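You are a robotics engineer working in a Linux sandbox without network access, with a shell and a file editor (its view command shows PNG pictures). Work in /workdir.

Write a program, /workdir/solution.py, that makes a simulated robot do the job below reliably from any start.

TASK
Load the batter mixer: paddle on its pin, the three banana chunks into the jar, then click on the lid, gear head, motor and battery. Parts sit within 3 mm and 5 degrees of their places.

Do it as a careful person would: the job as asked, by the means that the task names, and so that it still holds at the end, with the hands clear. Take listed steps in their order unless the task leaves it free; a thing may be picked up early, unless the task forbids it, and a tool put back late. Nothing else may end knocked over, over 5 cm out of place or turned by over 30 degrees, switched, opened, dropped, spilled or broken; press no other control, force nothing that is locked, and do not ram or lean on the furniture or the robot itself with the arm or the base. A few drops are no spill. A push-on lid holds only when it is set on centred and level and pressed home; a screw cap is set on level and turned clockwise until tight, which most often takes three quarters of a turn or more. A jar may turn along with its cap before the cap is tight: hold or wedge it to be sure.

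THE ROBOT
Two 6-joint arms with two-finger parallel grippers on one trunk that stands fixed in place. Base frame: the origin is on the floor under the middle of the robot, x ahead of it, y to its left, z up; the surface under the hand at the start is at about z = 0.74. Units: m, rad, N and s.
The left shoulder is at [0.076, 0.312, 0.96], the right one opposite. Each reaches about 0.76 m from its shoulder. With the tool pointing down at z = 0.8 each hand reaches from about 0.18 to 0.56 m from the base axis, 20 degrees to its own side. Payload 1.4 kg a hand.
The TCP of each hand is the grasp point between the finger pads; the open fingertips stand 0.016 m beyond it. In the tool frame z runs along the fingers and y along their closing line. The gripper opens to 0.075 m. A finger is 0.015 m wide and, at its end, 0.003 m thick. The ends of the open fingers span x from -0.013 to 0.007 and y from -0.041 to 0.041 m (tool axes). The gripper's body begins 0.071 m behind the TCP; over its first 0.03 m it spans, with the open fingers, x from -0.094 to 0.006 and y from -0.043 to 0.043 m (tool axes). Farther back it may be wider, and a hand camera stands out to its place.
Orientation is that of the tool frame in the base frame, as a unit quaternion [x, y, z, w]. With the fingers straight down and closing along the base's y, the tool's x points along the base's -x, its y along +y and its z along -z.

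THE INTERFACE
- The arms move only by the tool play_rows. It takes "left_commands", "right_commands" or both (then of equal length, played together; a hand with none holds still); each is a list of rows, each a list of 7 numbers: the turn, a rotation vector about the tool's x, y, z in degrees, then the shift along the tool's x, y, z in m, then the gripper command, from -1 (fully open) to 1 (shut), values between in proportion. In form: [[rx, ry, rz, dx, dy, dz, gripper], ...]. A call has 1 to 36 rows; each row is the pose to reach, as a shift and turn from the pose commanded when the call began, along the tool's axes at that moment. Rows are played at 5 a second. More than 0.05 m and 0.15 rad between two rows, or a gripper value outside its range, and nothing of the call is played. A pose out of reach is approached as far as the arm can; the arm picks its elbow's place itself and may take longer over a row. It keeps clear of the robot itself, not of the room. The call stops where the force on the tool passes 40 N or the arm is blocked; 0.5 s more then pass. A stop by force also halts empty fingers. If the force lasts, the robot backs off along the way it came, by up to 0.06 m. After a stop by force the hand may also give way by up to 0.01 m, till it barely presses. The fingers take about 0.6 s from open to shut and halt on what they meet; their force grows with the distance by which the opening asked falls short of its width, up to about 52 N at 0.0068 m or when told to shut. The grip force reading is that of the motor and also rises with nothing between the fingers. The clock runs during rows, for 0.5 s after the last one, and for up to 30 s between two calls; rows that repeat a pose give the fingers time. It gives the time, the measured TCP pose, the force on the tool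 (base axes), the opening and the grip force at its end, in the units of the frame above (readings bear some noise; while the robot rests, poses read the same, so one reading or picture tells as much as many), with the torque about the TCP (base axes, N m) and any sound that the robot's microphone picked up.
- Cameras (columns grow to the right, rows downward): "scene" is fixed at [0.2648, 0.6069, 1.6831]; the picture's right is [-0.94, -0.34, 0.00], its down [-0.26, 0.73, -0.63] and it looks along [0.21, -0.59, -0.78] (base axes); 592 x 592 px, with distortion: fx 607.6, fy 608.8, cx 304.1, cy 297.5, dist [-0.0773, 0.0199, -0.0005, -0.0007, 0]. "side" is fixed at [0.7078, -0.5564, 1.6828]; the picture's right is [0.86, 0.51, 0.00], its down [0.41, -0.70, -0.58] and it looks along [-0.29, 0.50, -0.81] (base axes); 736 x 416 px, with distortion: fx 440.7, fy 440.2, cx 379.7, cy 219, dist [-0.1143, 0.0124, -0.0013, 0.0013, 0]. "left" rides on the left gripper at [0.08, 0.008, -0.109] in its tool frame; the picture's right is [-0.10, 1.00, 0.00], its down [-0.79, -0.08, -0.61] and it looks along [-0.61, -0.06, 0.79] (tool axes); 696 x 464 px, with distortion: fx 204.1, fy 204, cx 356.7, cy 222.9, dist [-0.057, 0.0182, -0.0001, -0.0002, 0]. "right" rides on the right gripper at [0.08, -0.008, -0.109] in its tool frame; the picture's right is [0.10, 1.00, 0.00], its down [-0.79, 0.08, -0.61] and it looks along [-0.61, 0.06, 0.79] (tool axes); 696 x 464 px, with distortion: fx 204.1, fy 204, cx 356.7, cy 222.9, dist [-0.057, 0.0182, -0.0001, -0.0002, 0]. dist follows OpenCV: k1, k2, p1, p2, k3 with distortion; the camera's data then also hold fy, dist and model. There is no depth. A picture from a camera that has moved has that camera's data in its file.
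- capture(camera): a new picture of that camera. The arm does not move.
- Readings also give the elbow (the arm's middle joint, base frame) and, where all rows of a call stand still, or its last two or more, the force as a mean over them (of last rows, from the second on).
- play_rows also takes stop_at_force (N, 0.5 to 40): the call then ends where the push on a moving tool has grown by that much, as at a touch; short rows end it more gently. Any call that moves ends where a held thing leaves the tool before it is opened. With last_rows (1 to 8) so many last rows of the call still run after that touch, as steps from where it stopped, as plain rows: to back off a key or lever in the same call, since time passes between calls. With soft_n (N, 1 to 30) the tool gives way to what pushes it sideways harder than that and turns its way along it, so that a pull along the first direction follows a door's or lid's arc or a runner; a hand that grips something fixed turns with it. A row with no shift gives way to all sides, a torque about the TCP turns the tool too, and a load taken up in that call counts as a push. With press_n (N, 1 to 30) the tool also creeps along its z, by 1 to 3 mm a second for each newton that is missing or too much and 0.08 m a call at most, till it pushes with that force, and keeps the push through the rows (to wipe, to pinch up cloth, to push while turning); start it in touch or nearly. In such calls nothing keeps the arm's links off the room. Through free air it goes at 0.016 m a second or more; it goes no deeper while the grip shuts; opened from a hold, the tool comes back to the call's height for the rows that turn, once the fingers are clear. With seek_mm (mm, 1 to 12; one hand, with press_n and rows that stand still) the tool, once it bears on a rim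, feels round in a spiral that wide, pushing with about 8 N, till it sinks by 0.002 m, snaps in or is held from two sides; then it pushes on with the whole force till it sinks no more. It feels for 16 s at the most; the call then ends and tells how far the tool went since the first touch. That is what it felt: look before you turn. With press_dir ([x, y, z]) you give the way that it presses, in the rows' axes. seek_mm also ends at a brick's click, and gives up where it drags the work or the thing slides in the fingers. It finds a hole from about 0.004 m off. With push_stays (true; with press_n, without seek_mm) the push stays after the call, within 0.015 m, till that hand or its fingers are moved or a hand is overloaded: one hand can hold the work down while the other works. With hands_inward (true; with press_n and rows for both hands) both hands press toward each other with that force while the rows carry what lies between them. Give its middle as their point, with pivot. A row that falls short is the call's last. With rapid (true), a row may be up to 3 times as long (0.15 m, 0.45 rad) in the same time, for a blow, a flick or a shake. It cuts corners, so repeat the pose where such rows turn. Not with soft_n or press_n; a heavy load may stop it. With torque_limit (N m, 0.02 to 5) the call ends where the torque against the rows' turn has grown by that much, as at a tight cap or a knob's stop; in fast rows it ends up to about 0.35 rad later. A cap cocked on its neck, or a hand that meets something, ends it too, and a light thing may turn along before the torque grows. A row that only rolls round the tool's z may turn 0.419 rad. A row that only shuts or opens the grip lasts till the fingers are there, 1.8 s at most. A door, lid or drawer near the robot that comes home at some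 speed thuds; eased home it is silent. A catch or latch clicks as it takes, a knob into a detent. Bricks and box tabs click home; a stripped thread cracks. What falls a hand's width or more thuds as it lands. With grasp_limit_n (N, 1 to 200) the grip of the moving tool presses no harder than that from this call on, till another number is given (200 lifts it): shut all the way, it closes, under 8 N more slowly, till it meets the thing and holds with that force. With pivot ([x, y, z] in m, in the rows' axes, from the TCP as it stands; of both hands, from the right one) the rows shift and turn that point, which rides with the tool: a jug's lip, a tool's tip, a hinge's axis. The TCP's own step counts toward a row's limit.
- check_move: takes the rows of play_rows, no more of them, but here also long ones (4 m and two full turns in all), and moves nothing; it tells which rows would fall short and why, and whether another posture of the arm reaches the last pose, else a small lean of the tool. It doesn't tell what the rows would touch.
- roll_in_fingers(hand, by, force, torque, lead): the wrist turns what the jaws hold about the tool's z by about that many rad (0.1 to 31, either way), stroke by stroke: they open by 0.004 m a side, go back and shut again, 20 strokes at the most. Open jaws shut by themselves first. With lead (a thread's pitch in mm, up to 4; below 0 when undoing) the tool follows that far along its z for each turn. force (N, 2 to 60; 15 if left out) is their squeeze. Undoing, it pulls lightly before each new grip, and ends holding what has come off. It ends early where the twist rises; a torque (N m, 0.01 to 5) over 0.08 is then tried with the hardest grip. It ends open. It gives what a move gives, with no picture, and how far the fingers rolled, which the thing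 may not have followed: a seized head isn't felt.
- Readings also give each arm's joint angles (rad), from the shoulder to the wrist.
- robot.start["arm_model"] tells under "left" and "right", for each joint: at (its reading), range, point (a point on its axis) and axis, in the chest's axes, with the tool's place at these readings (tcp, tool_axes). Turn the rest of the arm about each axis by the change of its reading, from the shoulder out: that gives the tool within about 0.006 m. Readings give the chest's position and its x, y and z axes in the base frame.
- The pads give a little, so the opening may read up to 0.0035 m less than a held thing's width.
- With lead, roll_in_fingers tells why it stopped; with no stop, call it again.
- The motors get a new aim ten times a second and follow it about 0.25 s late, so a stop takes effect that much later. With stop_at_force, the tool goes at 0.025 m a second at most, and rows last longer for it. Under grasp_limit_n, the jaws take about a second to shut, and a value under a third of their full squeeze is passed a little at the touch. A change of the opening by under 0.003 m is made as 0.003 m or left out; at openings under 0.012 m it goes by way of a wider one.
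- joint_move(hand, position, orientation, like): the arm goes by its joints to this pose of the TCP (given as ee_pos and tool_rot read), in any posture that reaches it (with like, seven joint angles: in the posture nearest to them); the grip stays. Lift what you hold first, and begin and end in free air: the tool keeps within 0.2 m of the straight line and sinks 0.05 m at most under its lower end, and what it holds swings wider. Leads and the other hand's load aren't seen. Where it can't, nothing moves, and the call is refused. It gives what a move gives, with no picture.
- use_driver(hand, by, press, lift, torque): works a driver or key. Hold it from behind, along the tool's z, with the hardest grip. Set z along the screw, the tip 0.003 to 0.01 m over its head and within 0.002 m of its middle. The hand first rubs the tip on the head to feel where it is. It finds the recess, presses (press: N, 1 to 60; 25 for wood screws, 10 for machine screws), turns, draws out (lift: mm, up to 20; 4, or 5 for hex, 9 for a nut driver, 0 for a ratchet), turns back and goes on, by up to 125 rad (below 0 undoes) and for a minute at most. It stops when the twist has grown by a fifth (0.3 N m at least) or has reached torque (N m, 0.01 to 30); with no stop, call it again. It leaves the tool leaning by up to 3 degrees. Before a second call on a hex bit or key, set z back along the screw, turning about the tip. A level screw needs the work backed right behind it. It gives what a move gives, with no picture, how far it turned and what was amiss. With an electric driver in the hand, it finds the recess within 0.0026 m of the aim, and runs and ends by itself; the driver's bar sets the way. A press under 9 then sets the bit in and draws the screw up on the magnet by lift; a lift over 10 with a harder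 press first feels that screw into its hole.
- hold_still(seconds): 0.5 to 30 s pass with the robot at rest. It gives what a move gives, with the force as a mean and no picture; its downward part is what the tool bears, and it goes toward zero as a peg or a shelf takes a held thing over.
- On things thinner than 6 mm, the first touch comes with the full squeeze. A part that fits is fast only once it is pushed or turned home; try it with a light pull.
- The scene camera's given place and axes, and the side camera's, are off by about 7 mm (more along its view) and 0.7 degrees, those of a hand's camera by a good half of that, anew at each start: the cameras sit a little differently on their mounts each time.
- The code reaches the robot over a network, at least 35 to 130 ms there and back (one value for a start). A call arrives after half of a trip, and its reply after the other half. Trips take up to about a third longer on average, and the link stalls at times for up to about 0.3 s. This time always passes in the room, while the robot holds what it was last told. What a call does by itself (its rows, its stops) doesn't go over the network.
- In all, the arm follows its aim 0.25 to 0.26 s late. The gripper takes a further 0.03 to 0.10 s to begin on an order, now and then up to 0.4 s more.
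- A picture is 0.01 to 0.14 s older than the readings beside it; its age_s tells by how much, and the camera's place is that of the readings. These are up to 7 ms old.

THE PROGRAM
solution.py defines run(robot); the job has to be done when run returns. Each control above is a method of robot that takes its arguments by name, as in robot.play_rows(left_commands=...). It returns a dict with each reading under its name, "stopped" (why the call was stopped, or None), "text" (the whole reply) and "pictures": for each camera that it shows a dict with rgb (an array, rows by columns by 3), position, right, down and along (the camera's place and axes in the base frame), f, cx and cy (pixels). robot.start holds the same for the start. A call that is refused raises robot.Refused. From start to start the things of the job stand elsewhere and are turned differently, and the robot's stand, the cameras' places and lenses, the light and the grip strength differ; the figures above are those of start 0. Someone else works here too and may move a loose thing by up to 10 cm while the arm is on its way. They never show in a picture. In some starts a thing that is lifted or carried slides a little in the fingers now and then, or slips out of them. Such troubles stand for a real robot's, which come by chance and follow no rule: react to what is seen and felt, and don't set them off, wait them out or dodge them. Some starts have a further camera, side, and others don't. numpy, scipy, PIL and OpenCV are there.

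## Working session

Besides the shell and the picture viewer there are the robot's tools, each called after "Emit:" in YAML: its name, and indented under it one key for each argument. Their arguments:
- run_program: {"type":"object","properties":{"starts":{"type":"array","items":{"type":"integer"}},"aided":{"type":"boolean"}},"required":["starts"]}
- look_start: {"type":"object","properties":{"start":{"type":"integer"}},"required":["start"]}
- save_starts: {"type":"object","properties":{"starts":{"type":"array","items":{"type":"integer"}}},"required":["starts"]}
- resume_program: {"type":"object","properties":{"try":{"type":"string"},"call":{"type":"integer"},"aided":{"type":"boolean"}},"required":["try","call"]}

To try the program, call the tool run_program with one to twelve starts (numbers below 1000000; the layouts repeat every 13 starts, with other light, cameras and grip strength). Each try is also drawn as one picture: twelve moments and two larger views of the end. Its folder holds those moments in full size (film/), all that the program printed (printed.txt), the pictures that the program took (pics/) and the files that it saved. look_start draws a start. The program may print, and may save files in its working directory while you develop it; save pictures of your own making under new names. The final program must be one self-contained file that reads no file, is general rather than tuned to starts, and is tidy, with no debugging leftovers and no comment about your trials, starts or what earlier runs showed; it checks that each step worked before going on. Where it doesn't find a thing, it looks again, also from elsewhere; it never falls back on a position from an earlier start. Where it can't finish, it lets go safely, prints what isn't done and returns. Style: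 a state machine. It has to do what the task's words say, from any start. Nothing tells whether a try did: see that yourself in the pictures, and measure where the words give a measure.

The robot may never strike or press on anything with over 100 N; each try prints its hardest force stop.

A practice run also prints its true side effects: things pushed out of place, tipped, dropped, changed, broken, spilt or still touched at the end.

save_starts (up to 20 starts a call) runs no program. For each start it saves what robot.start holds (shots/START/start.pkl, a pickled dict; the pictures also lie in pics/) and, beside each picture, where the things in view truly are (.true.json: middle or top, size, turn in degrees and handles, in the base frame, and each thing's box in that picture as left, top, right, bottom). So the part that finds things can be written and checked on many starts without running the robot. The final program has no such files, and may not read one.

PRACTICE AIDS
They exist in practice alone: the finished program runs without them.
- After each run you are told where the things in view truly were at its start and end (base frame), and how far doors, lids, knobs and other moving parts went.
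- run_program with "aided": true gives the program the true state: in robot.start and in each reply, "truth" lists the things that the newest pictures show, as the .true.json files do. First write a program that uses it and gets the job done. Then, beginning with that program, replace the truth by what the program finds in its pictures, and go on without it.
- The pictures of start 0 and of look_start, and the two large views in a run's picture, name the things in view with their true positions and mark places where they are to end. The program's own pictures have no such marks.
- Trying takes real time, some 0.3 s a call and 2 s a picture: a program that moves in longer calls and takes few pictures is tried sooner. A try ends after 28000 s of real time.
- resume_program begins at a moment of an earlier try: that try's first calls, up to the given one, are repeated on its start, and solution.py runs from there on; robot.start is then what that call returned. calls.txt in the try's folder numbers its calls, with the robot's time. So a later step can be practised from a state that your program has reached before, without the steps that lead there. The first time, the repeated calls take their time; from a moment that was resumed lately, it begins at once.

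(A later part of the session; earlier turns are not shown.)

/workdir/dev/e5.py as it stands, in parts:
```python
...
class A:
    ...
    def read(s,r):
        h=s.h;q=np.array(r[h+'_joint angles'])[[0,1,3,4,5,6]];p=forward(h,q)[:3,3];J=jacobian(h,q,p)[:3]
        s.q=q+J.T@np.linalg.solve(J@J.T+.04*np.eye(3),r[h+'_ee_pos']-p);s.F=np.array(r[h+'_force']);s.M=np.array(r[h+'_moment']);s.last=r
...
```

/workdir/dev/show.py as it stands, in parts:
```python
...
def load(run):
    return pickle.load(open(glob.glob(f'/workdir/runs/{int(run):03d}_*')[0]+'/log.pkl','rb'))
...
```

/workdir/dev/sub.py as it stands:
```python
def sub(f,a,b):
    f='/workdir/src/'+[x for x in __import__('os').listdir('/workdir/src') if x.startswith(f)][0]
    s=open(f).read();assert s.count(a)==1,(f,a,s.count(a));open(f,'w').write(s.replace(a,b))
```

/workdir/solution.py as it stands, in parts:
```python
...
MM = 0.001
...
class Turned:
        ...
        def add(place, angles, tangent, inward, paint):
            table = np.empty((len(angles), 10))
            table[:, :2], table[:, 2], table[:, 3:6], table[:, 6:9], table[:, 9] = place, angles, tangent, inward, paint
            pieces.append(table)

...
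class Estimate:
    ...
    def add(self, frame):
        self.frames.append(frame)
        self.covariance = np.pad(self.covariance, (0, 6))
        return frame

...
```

```bash
cd /workdir; for r in 014_start1 015_start1 017_start1 019_start1; do echo == $r; head -c 1200 runs/$r/printed.txt; tail -22 runs/$r/solution.py | cut -c1-170; done; python3 - <<'E'
import pickle
for c in pickle.load(open('runs/042_start409/calls.pkl','rb')):
    if c['n'] in (67,93): print(c['n'],[l for l in c['r']['text'].split('\n') if not l.startswith(('right','truth','chest'))])
E
```

```text
== 014_start1
  ~~~~~~~~~~~^^^^^^^^^^^^^^^^^^^^^^^^^^^^^^^^^^^^^^^^^^^^^^^^^^^^^^^^^^^^^^^^^^^^^^^^^^^^^^^^^^^^^^^^^^^^^^^^^^^^^^^^^^^^^^^^^^^^^^^^^^^^^^^^^^^^^^^^^^^^^^^^^^^^^^^^^^^^^^^^^^^^^^^^^^^^^^^^^^^^^^^^^^^^^^^^^^^^^^^^^^^^^^^^^^^^^^^^^^^^^^^^^^^^^^^^^^^^^^^^^^^^^^^^^^^^^^^^^^^^^^^^^^^^^^^^^^^^^^^^^^^^^^^^^^^^^^^^^^^^^^^^^^^^^^^^^^^^^^^^^^^^^^^^^^^^^^^^^^^^^^^^^^^^^^^^^^^^^^^^^^^^^^^^^^^^^^^^^^^^^^^^^^^
_pickle.PicklingError: Can't pickle <class '<run_path>.Job'>: import of module '<run_path>' failed

left to do 8 calls 110 real 0
        Dbg.state=name;L(f'== {name} {self.steps[0].name if self.steps else ""} #{Dbg.n} t={Dbg.t:.0f} real={time.time()-Dbg.t0:.0f}')
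        if name in SAVE_AT:
            d={k:v for k,v in vars(self).items() if k not in('body','scene','arms','thing','arm','steps','pick')}
            pickle.dump(dict(n=Dbg.n,state=name,scene=dump_scene(self.scene),vars=d,steps=[k.name for k in self.steps],pick=self.pick and tuple(self.pick),thing=self.scen
        if STOP(self,name): return None
        try: return f(self)
        except Setback as e: L('  !! ',e);raise
    g.__name__=name;setattr(Job,name,g)
SAVE_AT=('choose','carry','insert');VERBOSE=('insert','release','stage');RESUME=None;STOP=lambda job,name:False
for n in 'survey choose approach grasp carry stage drop align insert release recover finish give_up'.split(): state(n)
def run(robot):
    Dbg.log=open('log.txt','w');Dbg.pics=[];Dbg.calls=[];Dbg.n=0;Dbg.t0=time.time();job=Dbg.job=Job(robot)
    if RESUME:
        d=pickle.load(open(RESUME,'rb'));load_scene(d['scene'],job.scene);vars(job).update(d['vars']);job.steps=[KINDS[k] for k in d['steps']];Dbg.n=d['n']
        job.pick=d['pick'] and Pick(*d['pick']);job.thing=d['thing'] and job.scene.frames[d['thing']];job.arm=d['arm'] and job.arms[d['arm']]
        for s,v in d['arms'].items(): vars(job.arms[s]).update(v)
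        job.survey=getattr(job,d['state'])
    try: job.run()
    except Exception: L(traceback.format_exc());print(traceback.format_exc()[-500:])
    finally: close_pics(job.scene);pickle.dump(Dbg.calls,open('calls.pkl','wb'));pickle.dump(Dbg.pics,open('pics.pkl','wb'));print('left to do',len(job.steps),'calls',Dbg
RESUME='/workdir/runs/013_start1/state110_insert.pkl'
STOP=lambda job,name: name=='choose' and len(job.steps)==3
== 015_start1
Setback: the banana chunk has left the fingers
Not done: banana chunk, banana chunk, banana chunk, lid, gear head, motor, battery
left to do 7 calls 144 real 59
        Dbg.state=name;L(f'== {name} {self.steps[0].name if self.steps else ""} #{Dbg.n} t={Dbg.t:.0f} real={time.time()-Dbg.t0:.0f}')
        if name in SAVE_AT:
            d={k:v for k,v in vars(self).items() if k not in('body','scene','arms','thing','arm','steps','pick','survey')}
            pickle.dump(dict(n=Dbg.n,state=name,scene=dump_scene(self.scene),vars=d,steps=[k.name for k in self.steps],pick=self.pick and tuple(self.pick),thing=self.scen
        if STOP(self,name): return None
        try: return f(self)
        except Setback as e: L('  !! ',e);raise
    g.__name__=name;setattr(Job,name,g)
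SAVE_AT=('choose','carry','insert');VERBOSE=('insert','release','stage');RESUME=None;STOP=lambda job,name:False
for n in 'survey choose approach grasp carry stage drop align insert release recover finish give_up'.split(): state(n)
def run(robot):
    Dbg.log=open('log.txt','w');Dbg.pics=[];Dbg.calls=[];Dbg.n=0;Dbg.t0=time.time();job=Dbg.job=Job(robot)
    if RESUME:
        d=pickle.load(open(RESUME,'rb'));load_scene(d['scene'],job.scene);vars(job).update(d['vars']);job.steps=[KINDS[k] for k in d['steps']];Dbg.n=d['n']
        job.pick=d['pick'] and Pick(*d['pick']);job.thing=d['thing'] and job.scene.frames[d['thing']];job.arm=d['arm'] and job.arms[d['arm']]
        for s,v in d['arms'].items(): vars(job.arms[s]).update(v)
        job.survey=getattr(job,d['state'])
    try: job.run()
    except Exception: L(traceback.format_exc());print(traceback.format_exc()[-500:])
    finally: close_pics(job.scene);pickle.dump(Dbg.calls,open('calls.pkl','wb'));pickle.dump(Dbg.pics,open('pics.pkl','wb'));print('left to do',len(job.steps),'calls',Dbg
RESUME='/workdir/runs/013_start1/state110_insert.pkl'
STOP=lambda job,name: name=='choose' and len(job.steps)==3
== 017_start1
( 0.0319 )28.5 0.029 0.1 0.029 0.0 | ( 0.0319 )28 0.0281 0.2 0.0281 0.1 | ( 0.031 )27.5 0.0259 5.3 0.0259 5.0 | ( 0.031 )27 0.0271 1.6 0.0271 1.7 | ( 0.0302 )26.6 0.0266 2.4 0.0266 3.4 | ( 0.0295 )26.2 0.0257 7.2 0.0257 6.8 | ( 0.0295 )25.8 0.0262 4.3 0.0262 4.4 | ( 0.0302 )25.4 0.0259 4.8 0.0259 4.9 | ( 0.03 )25 0.0252 13.8 0.0245 0.1 | ( 0.0295 )24.6 0.0245 0.0 0.0245 0.0 | ( 0.0295 )24.2 0.0245 0.1 0.0245 0.0 | ( 0.0295 )23.8 0.0235 0.0 0.0235 0.1 | def run(robot):
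    def to(w,**k):
        r=robot.play_rows(left_commands=[[0,0,0,0,0,0,1-2*w/75]],**k)
        if w<29.9: r2=robot.hold_still(seconds=0.5);print(round(w,1),r['left_grip_width'],r['left_grip_force'],r2['left_grip_width'],r2['left_grip_force'],end=' | ')
        else: print('(',r['left_grip_width'],')',end='')
    for w in (28.5,28,27.5,27,26.6,26.2,25.8,25.4,25,24.6,24.2,23.8):
        to(max(w+3.5,30));to(w)
== 019_start1
from 36.0 aim 28.0 (28.1, 0.2) (28.1, 0.3)
from 33.1 aim 27.1 (27.1, 1.2) (27.1, 1.0)
from 32.2 aim 26.2 (26.6, 2.7) (26.6, 1.9)
from 31.7 aim 26.7 (26.9, 2.0) (26.9, 1.6)
from 31.9 aim 25.9 (26.4, 3.2) (26.4, 2.7)
from 31.4 aim 26.4 (26.9, 2.2) (26.9, 1.9)
from 31.7 aim 26.7 (27.1, 1.9) (27.1, 2.0)
from 32.2 aim 26.2 (26.6, 2.9) (26.6, 3.0)
from 31.7 aim 26.7 (26.9, 1.9) (26.9, 2.3)
from 31.9 aim 25.9 (26.4, 3.1) (26.4, 3.2)
from 31.4 aim 26.4 (26.9, 1.8) (26.9, 2.3)
from 31.7 aim 26.7 (27.1, 1.7) (27.1, 1.3)
from 32.2 aim 26.2 (26.6, 3.3) (26.6, 2.9)
from 31.7 aim 26.7 (26.9, 1.9) (26.9, 2.6)
from 31.9 aim 25.9 (26.4, 3.2) (26.4, 3.1)
def run(robot):
    def to(w,n=1,**k):
        r=robot.play_rows(left_commands=[[0,0,0,0,0,0,1-2*w/75]]*n,**k)
        return round(r['left_grip_width']*1000,1),r['left_grip_force']
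    w,g=to(36)
    for want in (27.5,27,26.5,26.5,26,26,26.5,26,27,26.3,26.3,26.3,26.3,26.3,26.3):
        n=round(w-want);asked=w-n+0.35
        a=to(asked);b=to(asked,3)
        print('from',w,'aim',round(w-n,1),a,b)
        w,g=to(b[0]+5)
67 ['time: 97.1', 'left_ee_pos: [0.5364, 0.3503, 0.7871]', 'left_tool_rot: [-0.109, 0.911, 0.016, 0.398]', 'left_force: [-0.9, 0.3, -0.1]', 'left_mean force: [-1.13, 0.39, 0.31]', 'left_moment: [-0.03, 0.01, 0.0]', 'left_grip_width: 0.0277', 'left_grip_force: 3.1', 'left_joint angles: [-0.101, 0.609, 0.0, 2.075, -0.363, 1.613, 0.117]', 'left_elbow: [0.2301, 0.3171, 1.1761]', "left joints allow a turn about the tool's z of: [2.269, -1.92]", 'stopped in row 1 (left hand): the held thing left the tool; the commanded pose is now the measured one']
93 ['time: 134.9', 'left_ee_pos: [0.5418, 0.4111, 0.7908]', 'left_tool_rot: [-0.098, 0.893, 0.005, 0.44]', 'left_force: [-2.8, -2.0, 3.2]', 'left_mean force: [-3.4, -1.36, 2.45]', 'left_moment: [0.05, 0.09, -0.02]', 'left_grip_width: 0.0261', 'left_grip_force: 5.6', 'left_joint angles: [-0.267, 0.641, 0.0, 2.075, -0.48, 1.456, 0.009]', 'left_elbow: [0.2319, 0.3471, 1.172]', "left joints allow a turn about the tool's z of: [2.094, -2.094]"]
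```

```bash
cd /workdir/dev; PYTHONPATH=. python3 - <<'E'
from sub import sub
sub('p4','JAW_STEP = 0.35, 1.4, 3 * MM','JAW_STEP = 0.35, 1.1, 3 * MM')
E
cd ..; ls src/p[0-9]*.py; cat src/p[0-9]*.py > solution.py; python3 -m py_compile solution.py && wc -l solution.py; sed -n 1,40p solution.py; echo ----; grep -nE "open\(|pickle|truth|imwrite|imread|np\.load|Dbg|TODO|debug|os\.|sys\." solution.py; echo "---- prints"; grep -n "print(" solution.py; echo "---- comments"; grep -nE "^\s*#|  # " solution.py | cut -c1-140; echo "---- words"; grep -niE "trial|earlier|run[s ]|start [0-9]|layout|tried" solution.py | cut -c1-160; awk 'length>120' solution.py | wc -l
python3 - <<'E'
import ast,re
s=open('/workdir/solution.py').read();t=ast.parse(s)
names=set()
for n in ast.walk(t):
    if isinstance(n,(ast.FunctionDef,ast.ClassDef)): names.add(n.name)
for n in t.body:
    if isinstance(n,ast.Assign):
        names|={x.id for g in n.targets for x in ast.walk(g) if isinstance(x,ast.Name)}
    if isinstance(n,(ast.Import,ast.ImportFrom)): names|={a.asname or a.name for a in n.names}
print('unused:',[n for n in names if len(re.findall(r'\b'+n+r'\b',s))<2])
E
```

```text
src/p1_math.py
src/p2_shapes.py
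src/p3_vision.py
src/p4_motion.py
src/p5_plan.py
src/p6_task.py
2256 solution.py
import itertools
import re
from collections import namedtuple

import cv2
import numpy as np
from scipy.ndimage import gaussian_filter1d, maximum_filter1d
from scipy.spatial import ConvexHull
from scipy.spatial.transform import Rotation

MM = 0.001
DEG = np.pi / 180
UP = np.array([0.0, 0.0, 1.0])


# ---------------------------------------------------------------- geometry

def unit(v):
    v = np.asarray(v, float)
    return v / np.maximum(np.linalg.norm(v, axis=-1, keepdims=True), 1e-12)


def turn(vector):
    return cv2.Rodrigues(np.asarray(vector, float))[0]


def turn_vector(R):
    return Rotation.from_matrix(R).as_rotvec()


def turn_between(a, b):
    normal = np.cross(a, b)
    return turn(unit(normal) * np.arctan2(np.linalg.norm(normal), a @ b))


def angle_between(a, b):
    return np.arctan2(np.linalg.norm(np.cross(a, b)), a @ b)


def rx(a):
----
---- prints
1691:                print(f"Setback: {setback}")
1982:                print("A chunk that went down over the jar lies nowhere outside it.")
2245:        print("The mixer is loaded and put together.")
2248:        print("Not done: " + (", ".join(kind.name for kind in self.steps) or "the last look at the mixer"))
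---- comments
16:# ---------------------------------------------------------------- geometry
86:# ---------------------------------------------------------------- kinematics
150:# ---------------------------------------------------------------- shapes
457:# ---------------------------------------------------------------- pictures
630:# ---------------------------------------------------------------- what is where
1021:# ---------------------------------------------------------------- moving the soft arms
1272:# ---------------------------------------------------------------- planning
1660:# ---------------------------------------------------------------- the job
1697:    # ------------------------------------------------------------ getting about
1733:    # ------------------------------------------------------------ finding things
1804:    # ------------------------------------------------------------ checks
1872:    # ------------------------------------------------------------ handling
1959:    # ------------------------------------------------------------ states
---- words
165:    The rows run from the middle of the underside outward, up and back in.
176:        self.runs = unit(np.diff(self.profile, axis=0))
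177:        self.normals = self.runs[:, ::-1] * [1, -1]
229:        for i in range(1, len(self.runs)):
231:            (before, after), paints = self.runs[i - 1:i + 1], self.paints[i - 1:i + 1]
284:    """A shape known by straight runs of edge: (corner points, way into the shape), all of one paint."""
862:            tried = [slide(pose(R, seed - R[:, 2] * kind.patch[0])) for R in turns]
863:            found += sorted(tried, key=lambda each: -each[0])[:4]
1617:    """A low tool pose from which a chunk falls into the jar away from the paddle and from earlier chunks."""
1680:        self.steps, self.drops, self.fallen, self.phantoms, self.tried = list(STEPS), [], set(), [], {}
1955:        self.thing, self.tried = None, {}
1994:        failed = [T for setbacks, T in self.tried.items() if setbacks < self.setbacks]
2002:        goal = self.tried[self.setbacks] = thing.pose() @ self.pick.grasp
0
unused: []
```

```bash
cd /workdir; python3 - <<'E'
p='src/p1_math.py';s=open(p).read()
if not s.startswith('"""'):
    open(p,'w').write('''"""Load the batter mixer: paddle on its pin, three banana chunks into the jar, then lid, gear head, motor and battery.

The hand cameras find each thing by fitting its shape to their pictures. A state machine (Job) takes the things up one
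by one, measures them against the jar, sets them in and presses them till they click, and looks again after a setback.
"""

'''+s)
E
cat src/p[0-9]*.py > solution.py; python3 -m py_compile solution.py && awk 'length>120' solution.py | wc -l; cp solution.py /tmp/final_a.py; md5sum solution.py
```

```text
0
66d95c58f873edd6f4e06bb61124e068  solution.py
```

Emit:
run_program:
  starts: [5200,5214,5228,5242,5256,5270,5284,5298,5312,5326,5340,5354]
  aided: false

```text
start 5200: the program ran to its end; ended at 645 s after 488 calls; force stops 0; side effects: none; picture: runs/043_start5200/film.png
truly, at the start (base frame, m): mixer jar middle [0.564, 0.035, 0.804], turned 48.0 degrees; mixing paddle middle [0.529, 0.207, 0.8], turned -15.0 degrees; banana chunk middle [0.528, 0.363, 0.772], turned -90.0 degrees; banana chunk middle [0.524, 0.304, 0.772], turned -40.0 degrees; banana chunk middle [0.578, 0.33, 0.772], turned 10.0 degrees; splash lid middle [0.508, -0.277, 0.771], turned -90.0 degrees; gear head middle [0.497, -0.394, 0.776], turned -120.0 degrees; motor unit middle [0.679, -0.1, 0.777], turned 9.0 degrees; battery pack middle [0.504, -0.121, 0.772], turned -42.0 degrees; banana saucer middle [0.544, 0.332, 0.76], turned -90.0 degrees
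truly, at the end (base frame, m): mixer jar middle [0.564, 0.035, 0.804], turned 48.0 degrees; mixing paddle middle [0.564, 0.035, 0.827], turned -29.0 degrees; banana chunk middle [0.536, 0.051, 0.802], turned -119.0 degrees; banana chunk middle [0.592, 0.042, 0.793], turned -59.0 degrees; banana chunk middle [0.573, 0.007, 0.793], turned -178.0 degrees; splash lid middle [0.564, 0.035, 0.864], turned -63.0 degrees; gear head middle [0.564, 0.035, 0.888], turned -49.0 degrees; motor unit middle [0.564, 0.035, 0.942], turned -174.0 degrees; battery pack middle [0.564, 0.035, 0.994], turned -28.0 degrees; banana saucer middle [0.544, 0.332, 0.76], turned -90.0 degrees; mixer board middle [0.561, 0.008, 0.762], turned -90.0 degrees
Setback: the right arm stopped in row 7 (right hand): the held thing left the tool; the commanded pose is now the measured one
The mixer is loaded and put together.

start 5214: the program ran to its end; ended at 573 s after 422 calls; force stops 0; side effects: none; picture: runs/043_start5214/film.png
truly, at the start (base frame, m): mixer jar middle [0.54, 0.006, 0.804], turned 0.0 degrees; mixing paddle middle [0.492, 0.187, 0.8], turned -16.0 degrees; banana chunk middle [0.494, 0.343, 0.772], turned -91.0 degrees; banana chunk middle [0.488, 0.285, 0.772], turned -41.0 degrees; banana chunk middle [0.543, 0.309, 0.772], turned 9.0 degrees; splash lid middle [0.46, -0.296, 0.771], turned -91.0 degrees; gear head middle [0.49, -0.434, 0.776], turned 25.0 degrees; motor unit middle [0.592, -0.184, 0.777], turned 142.0 degrees; battery pack middle [0.591, -0.367, 0.772], turned 159.0 degrees; banana saucer middle [0.509, 0.312, 0.76], turned -91.0 degrees
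truly, at the end (base frame, m): mixer jar middle [0.541, 0.006, 0.804], turned 0.0 degrees; mixing paddle middle [0.541, 0.006, 0.827], turned -29.0 degrees; banana chunk middle [0.561, 0.025, 0.794], turned 177.0 degrees; banana chunk middle [0.529, 0.03, 0.798], turned -62.0 degrees; banana chunk middle [0.534, -0.023, 0.793], turned -53.0 degrees; splash lid middle [0.541, 0.006, 0.864], turned -60.0 degrees; gear head middle [0.541, 0.006, 0.888], turned 70.0 degrees; motor unit middle [0.541, 0.006, 0.942], turned -8.0 degrees; battery pack middle [0.541, 0.006, 0.994], turned -161.0 degrees; banana saucer middle [0.509, 0.312, 0.76], turned -91.0 degrees; mixer board middle [0.519, -0.013, 0.762], turned -91.0 degrees
The mixer is loaded and put together.

start 5228: the program ran to its end; ended at 1543 s after 934 calls; force stops 0; side effects: none; picture: runs/043_start5228/film.png
truly, at the start (base frame, m): mixer jar middle [0.567, -0.097, 0.804], turned 83.0 degrees; mixing paddle middle [0.494, 0.166, 0.8], turned -14.0 degrees; banana chunk middle [0.491, 0.322, 0.772], turned -89.0 degrees; banana chunk middle [0.487, 0.263, 0.772], turned -39.0 degrees; banana chunk middle [0.541, 0.289, 0.772], turned 11.0 degrees; splash lid middle [0.591, -0.313, 0.771], turned -175.0 degrees; gear head middle [0.448, -0.267, 0.776], turned 14.0 degrees; motor unit middle [0.574, 0.101, 0.777], turned 130.0 degrees; battery pack middle [0.57, -0.439, 0.772], turned -109.0 degrees; mixer board middle [0.528, -0.033, 0.762], turned -89.0 degrees; banana saucer middle [0.507, 0.292, 0.76], turned -89.0 degrees
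truly, at the end (base frame, m): mixer jar middle [0.567, -0.097, 0.804], turned 83.0 degrees; mixing paddle middle [0.568, -0.097, 0.827], turned -39.0 degrees; banana chunk middle [0.547, -0.079, 0.802], turned -127.0 degrees; banana chunk middle [0.567, -0.126, 0.794], turned -57.0 degrees; banana chunk middle [0.593, -0.114, 0.803], turned 34.0 degrees; splash lid middle [0.567, -0.097, 0.864], turned -155.0 degrees; gear head middle [0.567, -0.097, 0.888], turned 24.0 degrees; motor unit middle [0.567, -0.097, 0.942], turned -159.0 degrees; battery pack middle [0.762, -0.367, 0.758], turned -30.0 degrees; banana saucer middle [0.507, 0.292, 0.76], turned -89.0 degrees; mixer board middle [0.529, -0.033, 0.762], turned -89.0 degrees
Setback: the right arm stopped in row 11 (right hand): the held thing left the tool; the commanded pose is now the measured one
Setback: the battery is not where it was
Setback: no battery in sight
Setback: the right arm stopped in row 12 (right hand): the held thing left the tool; the commanded pose is now the measured one
Setback: no battery in sight
Setback: no battery in sight
Setback: no battery in sight
Setback: no battery in sight
Setback: no battery in sight
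Not done: battery

start 5242: the program ran to its end; ended at 541 s after 420 calls; force stops 0; side effects: none; picture: runs/043_start5242/film.png
truly, at the start (base frame, m): mixer jar middle [0.505, 0.12, 0.804], turned -42.0 degrees; mixing paddle middle [0.486, 0.298, 0.8], turned -14.0 degrees; banana chunk middle [0.484, 0.454, 0.772], turned -89.0 degrees; banana chunk middle [0.48, 0.395, 0.772], turned -39.0 degrees; banana chunk middle [0.533, 0.421, 0.772], turned 11.0 degrees; splash lid middle [0.467, -0.186, 0.771], turned -89.0 degrees; gear head middle [0.586, -0.147, 0.776], turned 66.0 degrees; motor unit middle [0.532, -0.067, 0.777], turned -89.0 degrees; battery pack middle [0.581, -0.345, 0.767], turned 107.0 degrees; banana saucer middle [0.499, 0.423, 0.76], turned -89.0 degrees
truly, at the end (base frame, m): mixer jar middle [0.506, 0.12, 0.804], turned -42.0 degrees; mixing paddle middle [0.506, 0.12, 0.827], turned -85.0 degrees; banana chunk middle [0.525, 0.133, 0.793], turned -115.0 degrees; banana chunk middle [0.527, 0.1, 0.798], turned -38.0 degrees; banana chunk middle [0.48, 0.114, 0.794], turned -39.0 degrees; splash lid middle [0.506, 0.12, 0.864], turned -58.0 degrees; gear head middle [0.506, 0.12, 0.888], turned 68.0 degrees; motor unit middle [0.506, 0.12, 0.942], turned -128.0 degrees; battery pack middle [0.506, 0.12, 0.994], turned -167.0 degrees; banana saucer middle [0.499, 0.424, 0.76], turned -89.0 degrees; mixer board middle [0.519, 0.099, 0.762], turned -89.0 degrees
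The mixer is loaded and put together.

start 5256: the program ran to its end; ended at 572 s after 406 calls; force stops 0; side effects: none; picture: runs/043_start5256/film.png
truly, at the start (base frame, m): mixer jar middle [0.566, -0.007, 0.804], turned -28.0 degrees; mixing paddle middle [0.487, 0.202, 0.8], turned -15.0 degrees; banana chunk middle [0.487, 0.358, 0.772], turned -90.0 degrees; banana chunk middle [0.482, 0.299, 0.772], turned -40.0 degrees; banana chunk middle [0.536, 0.324, 0.772], turned 10.0 degrees; splash lid middle [0.446, -0.173, 0.771], turned -13.0 degrees; gear head middle [0.443, -0.394, 0.776], turned -90.0 degrees; motor unit middle [0.623, -0.178, 0.777], turned 139.0 degrees; battery pack middle [0.61, -0.37, 0.772], turned -1.0 degrees; mixer board middle [0.518, 0.002, 0.762], turned -90.0 degrees; banana saucer middle [0.502, 0.327, 0.76], turned -90.0 degrees
truly, at the end (base frame, m): mixer jar middle [0.566, -0.007, 0.804], turned -28.0 degrees; mixing paddle middle [0.566, -0.007, 0.827], turned -23.0 degrees; banana chunk middle [0.589, 0.003, 0.793], turned 30.0 degrees; banana chunk middle [0.552, 0.02, 0.798], turned -80.0 degrees; banana chunk middle [0.556, -0.032, 0.793], turned -92.0 degrees; splash lid middle [0.566, -0.007, 0.864], turned 8.0 degrees; gear head middle [0.566, -0.007, 0.888], turned -47.0 degrees; motor unit middle [0.566, -0.007, 0.942], turned 140.0 degrees; battery pack middle [0.566, -0.007, 0.994], turned 41.0 degrees; banana saucer middle [0.502, 0.327, 0.76], turned -90.0 degrees; mixer board middle [0.518, 0.002, 0.762], turned -90.0 degrees
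The mixer is loaded and put together.

start 5270: the program ran to its end; ended at 657 s after 475 calls; force stops 0; side effects: none; picture: runs/043_start5270/film.png
truly, at the start (base frame, m): mixer jar middle [0.52, 0.028, 0.804], turned -35.0 degrees; mixing paddle middle [0.49, 0.2, 0.8], turned -15.0 degrees; banana chunk middle [0.49, 0.356, 0.772], turned -90.0 degrees; banana chunk middle [0.485, 0.297, 0.772], turned -40.0 degrees; banana chunk middle [0.539, 0.322, 0.772], turned 10.0 degrees; splash lid middle [0.531, -0.277, 0.771], turned -79.0 degrees; gear head middle [0.444, -0.447, 0.771], turned -136.0 degrees; motor unit middle [0.614, -0.125, 0.777], turned 159.0 degrees; battery pack middle [0.568, -0.386, 0.772], turned -177.0 degrees; mixer board middle [0.52, 0.0, 0.762], turned -90.0 degrees; banana saucer middle [0.505, 0.325, 0.76], turned -90.0 degrees
truly, at the end (base frame, m): mixer jar middle [0.521, 0.028, 0.804], turned -35.0 degrees; mixing paddle middle [0.521, 0.027, 0.827], turned -36.0 degrees; banana chunk middle [0.524, -0.002, 0.794], turned 80.0 degrees; banana chunk middle [0.526, 0.054, 0.794], turned -32.0 degrees; banana chunk middle [0.495, 0.016, 0.794], turned 168.0 degrees; splash lid middle [0.521, 0.028, 0.864], turned -41.0 degrees; gear head middle [0.521, 0.028, 0.888], turned -37.0 degrees; motor unit middle [0.521, 0.028, 0.942], turned 175.0 degrees; battery pack middle [0.521, 0.028, 0.994], turned -152.0 degrees; banana saucer middle [0.505, 0.325, 0.76], turned -90.0 degrees; mixer board middle [0.52, 0.0, 0.762], turned -90.0 degrees
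Setback: the right arm stopped in row 13 (right hand): the held thing left the tool; the commanded pose is now the measured one
Setback: the right arm stopped in row 7 (right hand): the held thing left the tool; the commanded pose is now the measured one
The mixer is loaded and put together.

start 5284: the program ran to its end; ended at 547 s after 368 calls; force stops 0; side effects: none; picture: runs/043_start5284/film.png
truly, at the start (base frame, m): mixer jar middle [0.528, 0.062, 0.804], turned -162.0 degrees; mixing paddle middle [0.54, 0.25, 0.8], turned -15.0 degrees; banana chunk middle [0.54, 0.406, 0.772], turned -90.0 degrees; banana chunk middle [0.535, 0.347, 0.772], turned -40.0 degrees; banana chunk middle [0.589, 0.372, 0.772], turned 10.0 degrees; splash lid middle [0.571, -0.191, 0.771], turned -69.0 degrees; gear head middle [0.495, -0.346, 0.776], turned -90.0 degrees; motor unit middle [0.665, 0.045, 0.777], turned 9.0 degrees; battery pack middle [0.571, -0.351, 0.772], turned -1.0 degrees; banana saucer middle [0.555, 0.375, 0.76], turned -90.0 degrees; mixer board middle [0.57, 0.05, 0.762], turned -90.0 degrees
truly, at the end (base frame, m): mixer jar middle [0.528, 0.062, 0.804], turned -162.0 degrees; mixing paddle middle [0.529, 0.062, 0.827], turned -58.0 degrees; banana chunk middle [0.551, 0.071, 0.794], turned 140.0 degrees; banana chunk middle [0.503, 0.076, 0.799], turned -79.0 degrees; banana chunk middle [0.509, 0.047, 0.793], turned -84.0 degrees; splash lid middle [0.528, 0.062, 0.864], turned -39.0 degrees; gear head middle [0.528, 0.062, 0.888], turned -39.0 degrees; motor unit middle [0.664, 0.048, 0.777], turned 98.0 degrees; battery pack middle [0.571, -0.351, 0.772], turned -1.0 degrees; banana saucer middle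 [0.555, 0.375, 0.76], turned -90.0 degrees; mixer board middle [0.57, 0.05, 0.762], turned -90.0 degrees
Setback: no way to take up the motor
Setback: no way to take up the motor
Setback: no way to take up the motor
Setback: no way to take up the motor
Setback: no way to take up the motor
Setback: no way to take up the motor
Setback: no way to take up the motor
Setback: the motor is not where it was
Setback: no way to take up the motor
Not done: motor, battery

start 5298: the program ran to its end; ended at 614 s after 453 calls; force stops 0; side effects: none; picture: runs/043_start5298/film.png
truly, at the start (base frame, m): mixer jar middle [0.546, 0.055, 0.804], turned 118.0 degrees; mixing paddle middle [0.48, 0.26, 0.8], turned -12.0 degrees; banana chunk middle [0.473, 0.415, 0.772], turned -87.0 degrees; banana chunk middle [0.471, 0.356, 0.772], turned -37.0 degrees; banana chunk middle [0.524, 0.384, 0.772], turned 13.0 degrees; splash lid middle [0.477, -0.225, 0.771], turned -87.0 degrees; gear head middle [0.494, -0.353, 0.776], turned -44.0 degrees; motor unit middle [0.589, -0.079, 0.777], turned 133.0 degrees; battery pack middle [0.611, -0.174, 0.772], turned -55.0 degrees; mixer board middle [0.519, 0.061, 0.762], turned -87.0 degrees; banana saucer middle [0.489, 0.385, 0.76], turned -87.0 degrees
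truly, at the end (base frame, m): mixer jar middle [0.545, 0.055, 0.804], turned 119.0 degrees; mixing paddle middle [0.546, 0.055, 0.827], turned -76.0 degrees; banana chunk middle [0.571, 0.042, 0.793], turned -97.0 degrees; banana chunk middle [0.521, 0.046, 0.794], turned -173.0 degrees; banana chunk middle [0.563, 0.071, 0.794], turned -69.0 degrees; splash lid middle [0.545, 0.055, 0.864], turned -49.0 degrees; gear head middle [0.545, 0.055, 0.888], turned 5.0 degrees; motor unit middle [0.545, 0.055, 0.942], turned 164.0 degrees; battery pack middle [0.545, 0.056, 0.994], turned -34.0 degrees; banana saucer middle [0.49, 0.385, 0.76], turned -87.0 degrees; mixer board middle [0.519, 0.061, 0.762], turned -87.0 degrees
The mixer is loaded and put together.

start 5312: the program ran to its end; ended at 605 s after 421 calls; force stops 0; side effects: none; picture: runs/043_start5312/film.png
truly, at the start (base frame, m): mixer jar middle [0.497, -0.138, 0.804], turned 178.0 degrees; mixing paddle middle [0.49, 0.1, 0.8], turned -15.0 degrees; banana chunk middle [0.49, 0.256, 0.772], turned -90.0 degrees; banana chunk middle [0.485, 0.197, 0.772], turned -40.0 degrees; banana chunk middle [0.539, 0.222, 0.772], turned 10.0 degrees; splash lid middle [0.465, -0.384, 0.771], turned -90.0 degrees; gear head middle [0.435, -0.548, 0.77], turned -140.0 degrees; motor unit middle [0.621, -0.1, 0.777], turned 78.0 degrees; battery pack middle [0.637, -0.389, 0.772], turned -40.0 degrees; banana saucer middle [0.505, 0.225, 0.76], turned -90.0 degrees; mixer board middle [0.52, -0.1, 0.762], turned -90.0 degrees
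truly, at the end (base frame, m): mixer jar middle [0.498, -0.138, 0.804], turned 178.0 degrees; mixing paddle middle [0.498, -0.138, 0.827], turned -35.0 degrees; banana chunk middle [0.476, -0.125, 0.802], turned -131.0 degrees; banana chunk middle [0.508, -0.168, 0.798], turned -63.0 degrees; banana chunk middle [0.523, -0.126, 0.794], turned 34.0 degrees; splash lid middle [0.498, -0.138, 0.864], turned -60.0 degrees; gear head middle [0.498, -0.138, 0.888], turned -42.0 degrees; motor unit middle [0.498, -0.138, 0.942], turned 106.0 degrees; battery pack middle [0.498, -0.138, 0.994], turned -12.0 degrees; banana saucer middle [0.505, 0.225, 0.76], turned -90.0 degrees; mixer board middle [0.52, -0.1, 0.762], turned -90.0 degrees
Setback: the banana chunk is not between the fingers
The mixer is loaded and put together.

start 5326: the program ran to its end; ended at 658 s after 486 calls; force stops 0; side effects: none; picture: runs/043_start5326/film.png
truly, at the start (base frame, m): mixer jar middle [0.506, -0.036, 0.804], turned -117.0 degrees; mixing paddle middle [0.485, 0.147, 0.8], turned -16.0 degrees; banana chunk middle [0.489, 0.303, 0.772], turned -91.0 degrees; banana chunk middle [0.483, 0.245, 0.772], turned -41.0 degrees; banana chunk middle [0.537, 0.268, 0.772], turned 9.0 degrees; splash lid middle [0.448, -0.336, 0.771], turned -91.0 degrees; gear head middle [0.607, -0.423, 0.776], turned -174.0 degrees; motor unit middle [0.502, -0.162, 0.777], turned -155.0 degrees; battery pack middle [0.565, -0.313, 0.772], turned -133.0 degrees; banana saucer middle [0.503, 0.272, 0.76], turned -91.0 degrees
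truly, at the end (base frame, m): mixer jar middle [0.512, -0.04, 0.804], turned -111.0 degrees; mixing paddle middle [0.512, -0.039, 0.827], turned -42.0 degrees; banana chunk middle [0.539, -0.041, 0.798], turned -152.0 degrees; banana chunk middle [0.481, -0.037, 0.793], turned -57.0 degrees; banana chunk middle [0.514, -0.068, 0.794], turned 33.0 degrees; splash lid middle [0.512, -0.04, 0.864], turned -56.0 degrees; gear head middle [0.512, -0.04, 0.888], turned -128.0 degrees; motor unit middle [0.512, -0.04, 0.942], turned 23.0 degrees; battery pack middle [0.512, -0.04, 0.994], turned -102.0 degrees; banana saucer middle [0.504, 0.272, 0.76], turned -91.0 degrees; mixer board middle [0.51, -0.053, 0.762], turned -91.0 degrees
The mixer is loaded and put together.

start 5340: the program ran to its end; ended at 566 s after 419 calls; force stops 0; side effects: none; picture: runs/043_start5340/film.png
truly, at the start (base frame, m): mixer jar middle [0.557, 0.056, 0.804], turned 25.0 degrees; mixing paddle middle [0.532, 0.197, 0.8], turned -17.0 degrees; banana chunk middle [0.537, 0.353, 0.772], turned -92.0 degrees; banana chunk middle [0.53, 0.294, 0.772], turned -42.0 degrees; banana chunk middle [0.585, 0.317, 0.772], turned 8.0 degrees; splash lid middle [0.507, -0.304, 0.771], turned 26.0 degrees; gear head middle [0.65, -0.362, 0.776], turned -29.0 degrees; motor unit middle [0.531, -0.16, 0.777], turned -166.0 degrees; battery pack middle [0.527, -0.473, 0.763], turned -54.0 degrees; banana saucer middle [0.551, 0.321, 0.76], turned -92.0 degrees
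truly, at the end (base frame, m): mixer jar middle [0.558, 0.056, 0.804], turned 25.0 degrees; mixing paddle middle [0.558, 0.056, 0.827], turned -26.0 degrees; banana chunk middle [0.531, 0.047, 0.794], turned 154.0 degrees; banana chunk middle [0.588, 0.065, 0.797], turned -69.0 degrees; banana chunk middle [0.556, 0.031, 0.793], turned 36.0 degrees; splash lid middle [0.558, 0.056, 0.864], turned 66.0 degrees; gear head middle [0.558, 0.056, 0.888], turned 1.0 degrees; motor unit middle [0.558, 0.056, 0.942], turned -19.0 degrees; battery pack middle [0.558, 0.056, 0.994], turned -173.0 degrees; banana saucer middle [0.551, 0.321, 0.76], turned -92.0 degrees; mixer board middle [0.554, -0.004, 0.762], turned -92.0 degrees
Setback: the right arm stopped in row 7 (right hand): the arm was blocked; the commanded pose is now the measured one
The mixer is loaded and put together.

start 5354: the program ran to its end; ended at 638 s after 506 calls; force stops 0; side effects: none; picture: runs/043_start5354/film.png
truly, at the start (base frame, m): mixer jar middle [0.582, -0.118, 0.804], turned -120.0 degrees; mixing paddle middle [0.484, 0.118, 0.8], turned -12.0 degrees; banana chunk middle [0.477, 0.274, 0.772], turned -87.0 degrees; banana chunk middle [0.474, 0.215, 0.772], turned -37.0 degrees; banana chunk middle [0.527, 0.243, 0.772], turned 13.0 degrees; splash lid middle [0.473, -0.284, 0.771], turned 92.0 degrees; gear head middle [0.578, -0.389, 0.776], turned -176.0 degrees; motor unit middle [0.574, -0.259, 0.777], turned -141.0 degrees; battery pack middle [0.467, -0.404, 0.772], turned 94.0 degrees; banana saucer middle [0.493, 0.244, 0.76], turned -87.0 degrees
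truly, at the end (base frame, m): mixer jar middle [0.583, -0.118, 0.804], turned -120.0 degrees; mixing paddle middle [0.582, -0.119, 0.827], turned -36.0 degrees; banana chunk middle [0.578, -0.091, 0.794], turned -47.0 degrees; banana chunk middle [0.589, -0.15, 0.797], turned -47.0 degrees; banana chunk middle [0.602, -0.108, 0.794], turned 83.0 degrees; splash lid middle [0.583, -0.118, 0.864], turned 111.0 degrees; gear head middle [0.583, -0.118, 0.888], turned -136.0 degrees; motor unit middle [0.583, -0.118, 0.942], turned 133.0 degrees; battery pack middle [0.583, -0.118, 0.994], turned 135.0 degrees; banana saucer middle [0.493, 0.244, 0.76], turned -87.0 degrees; mixer board middle [0.523, -0.08, 0.762], turned -87.0 degrees
The mixer is loaded and put together.
```

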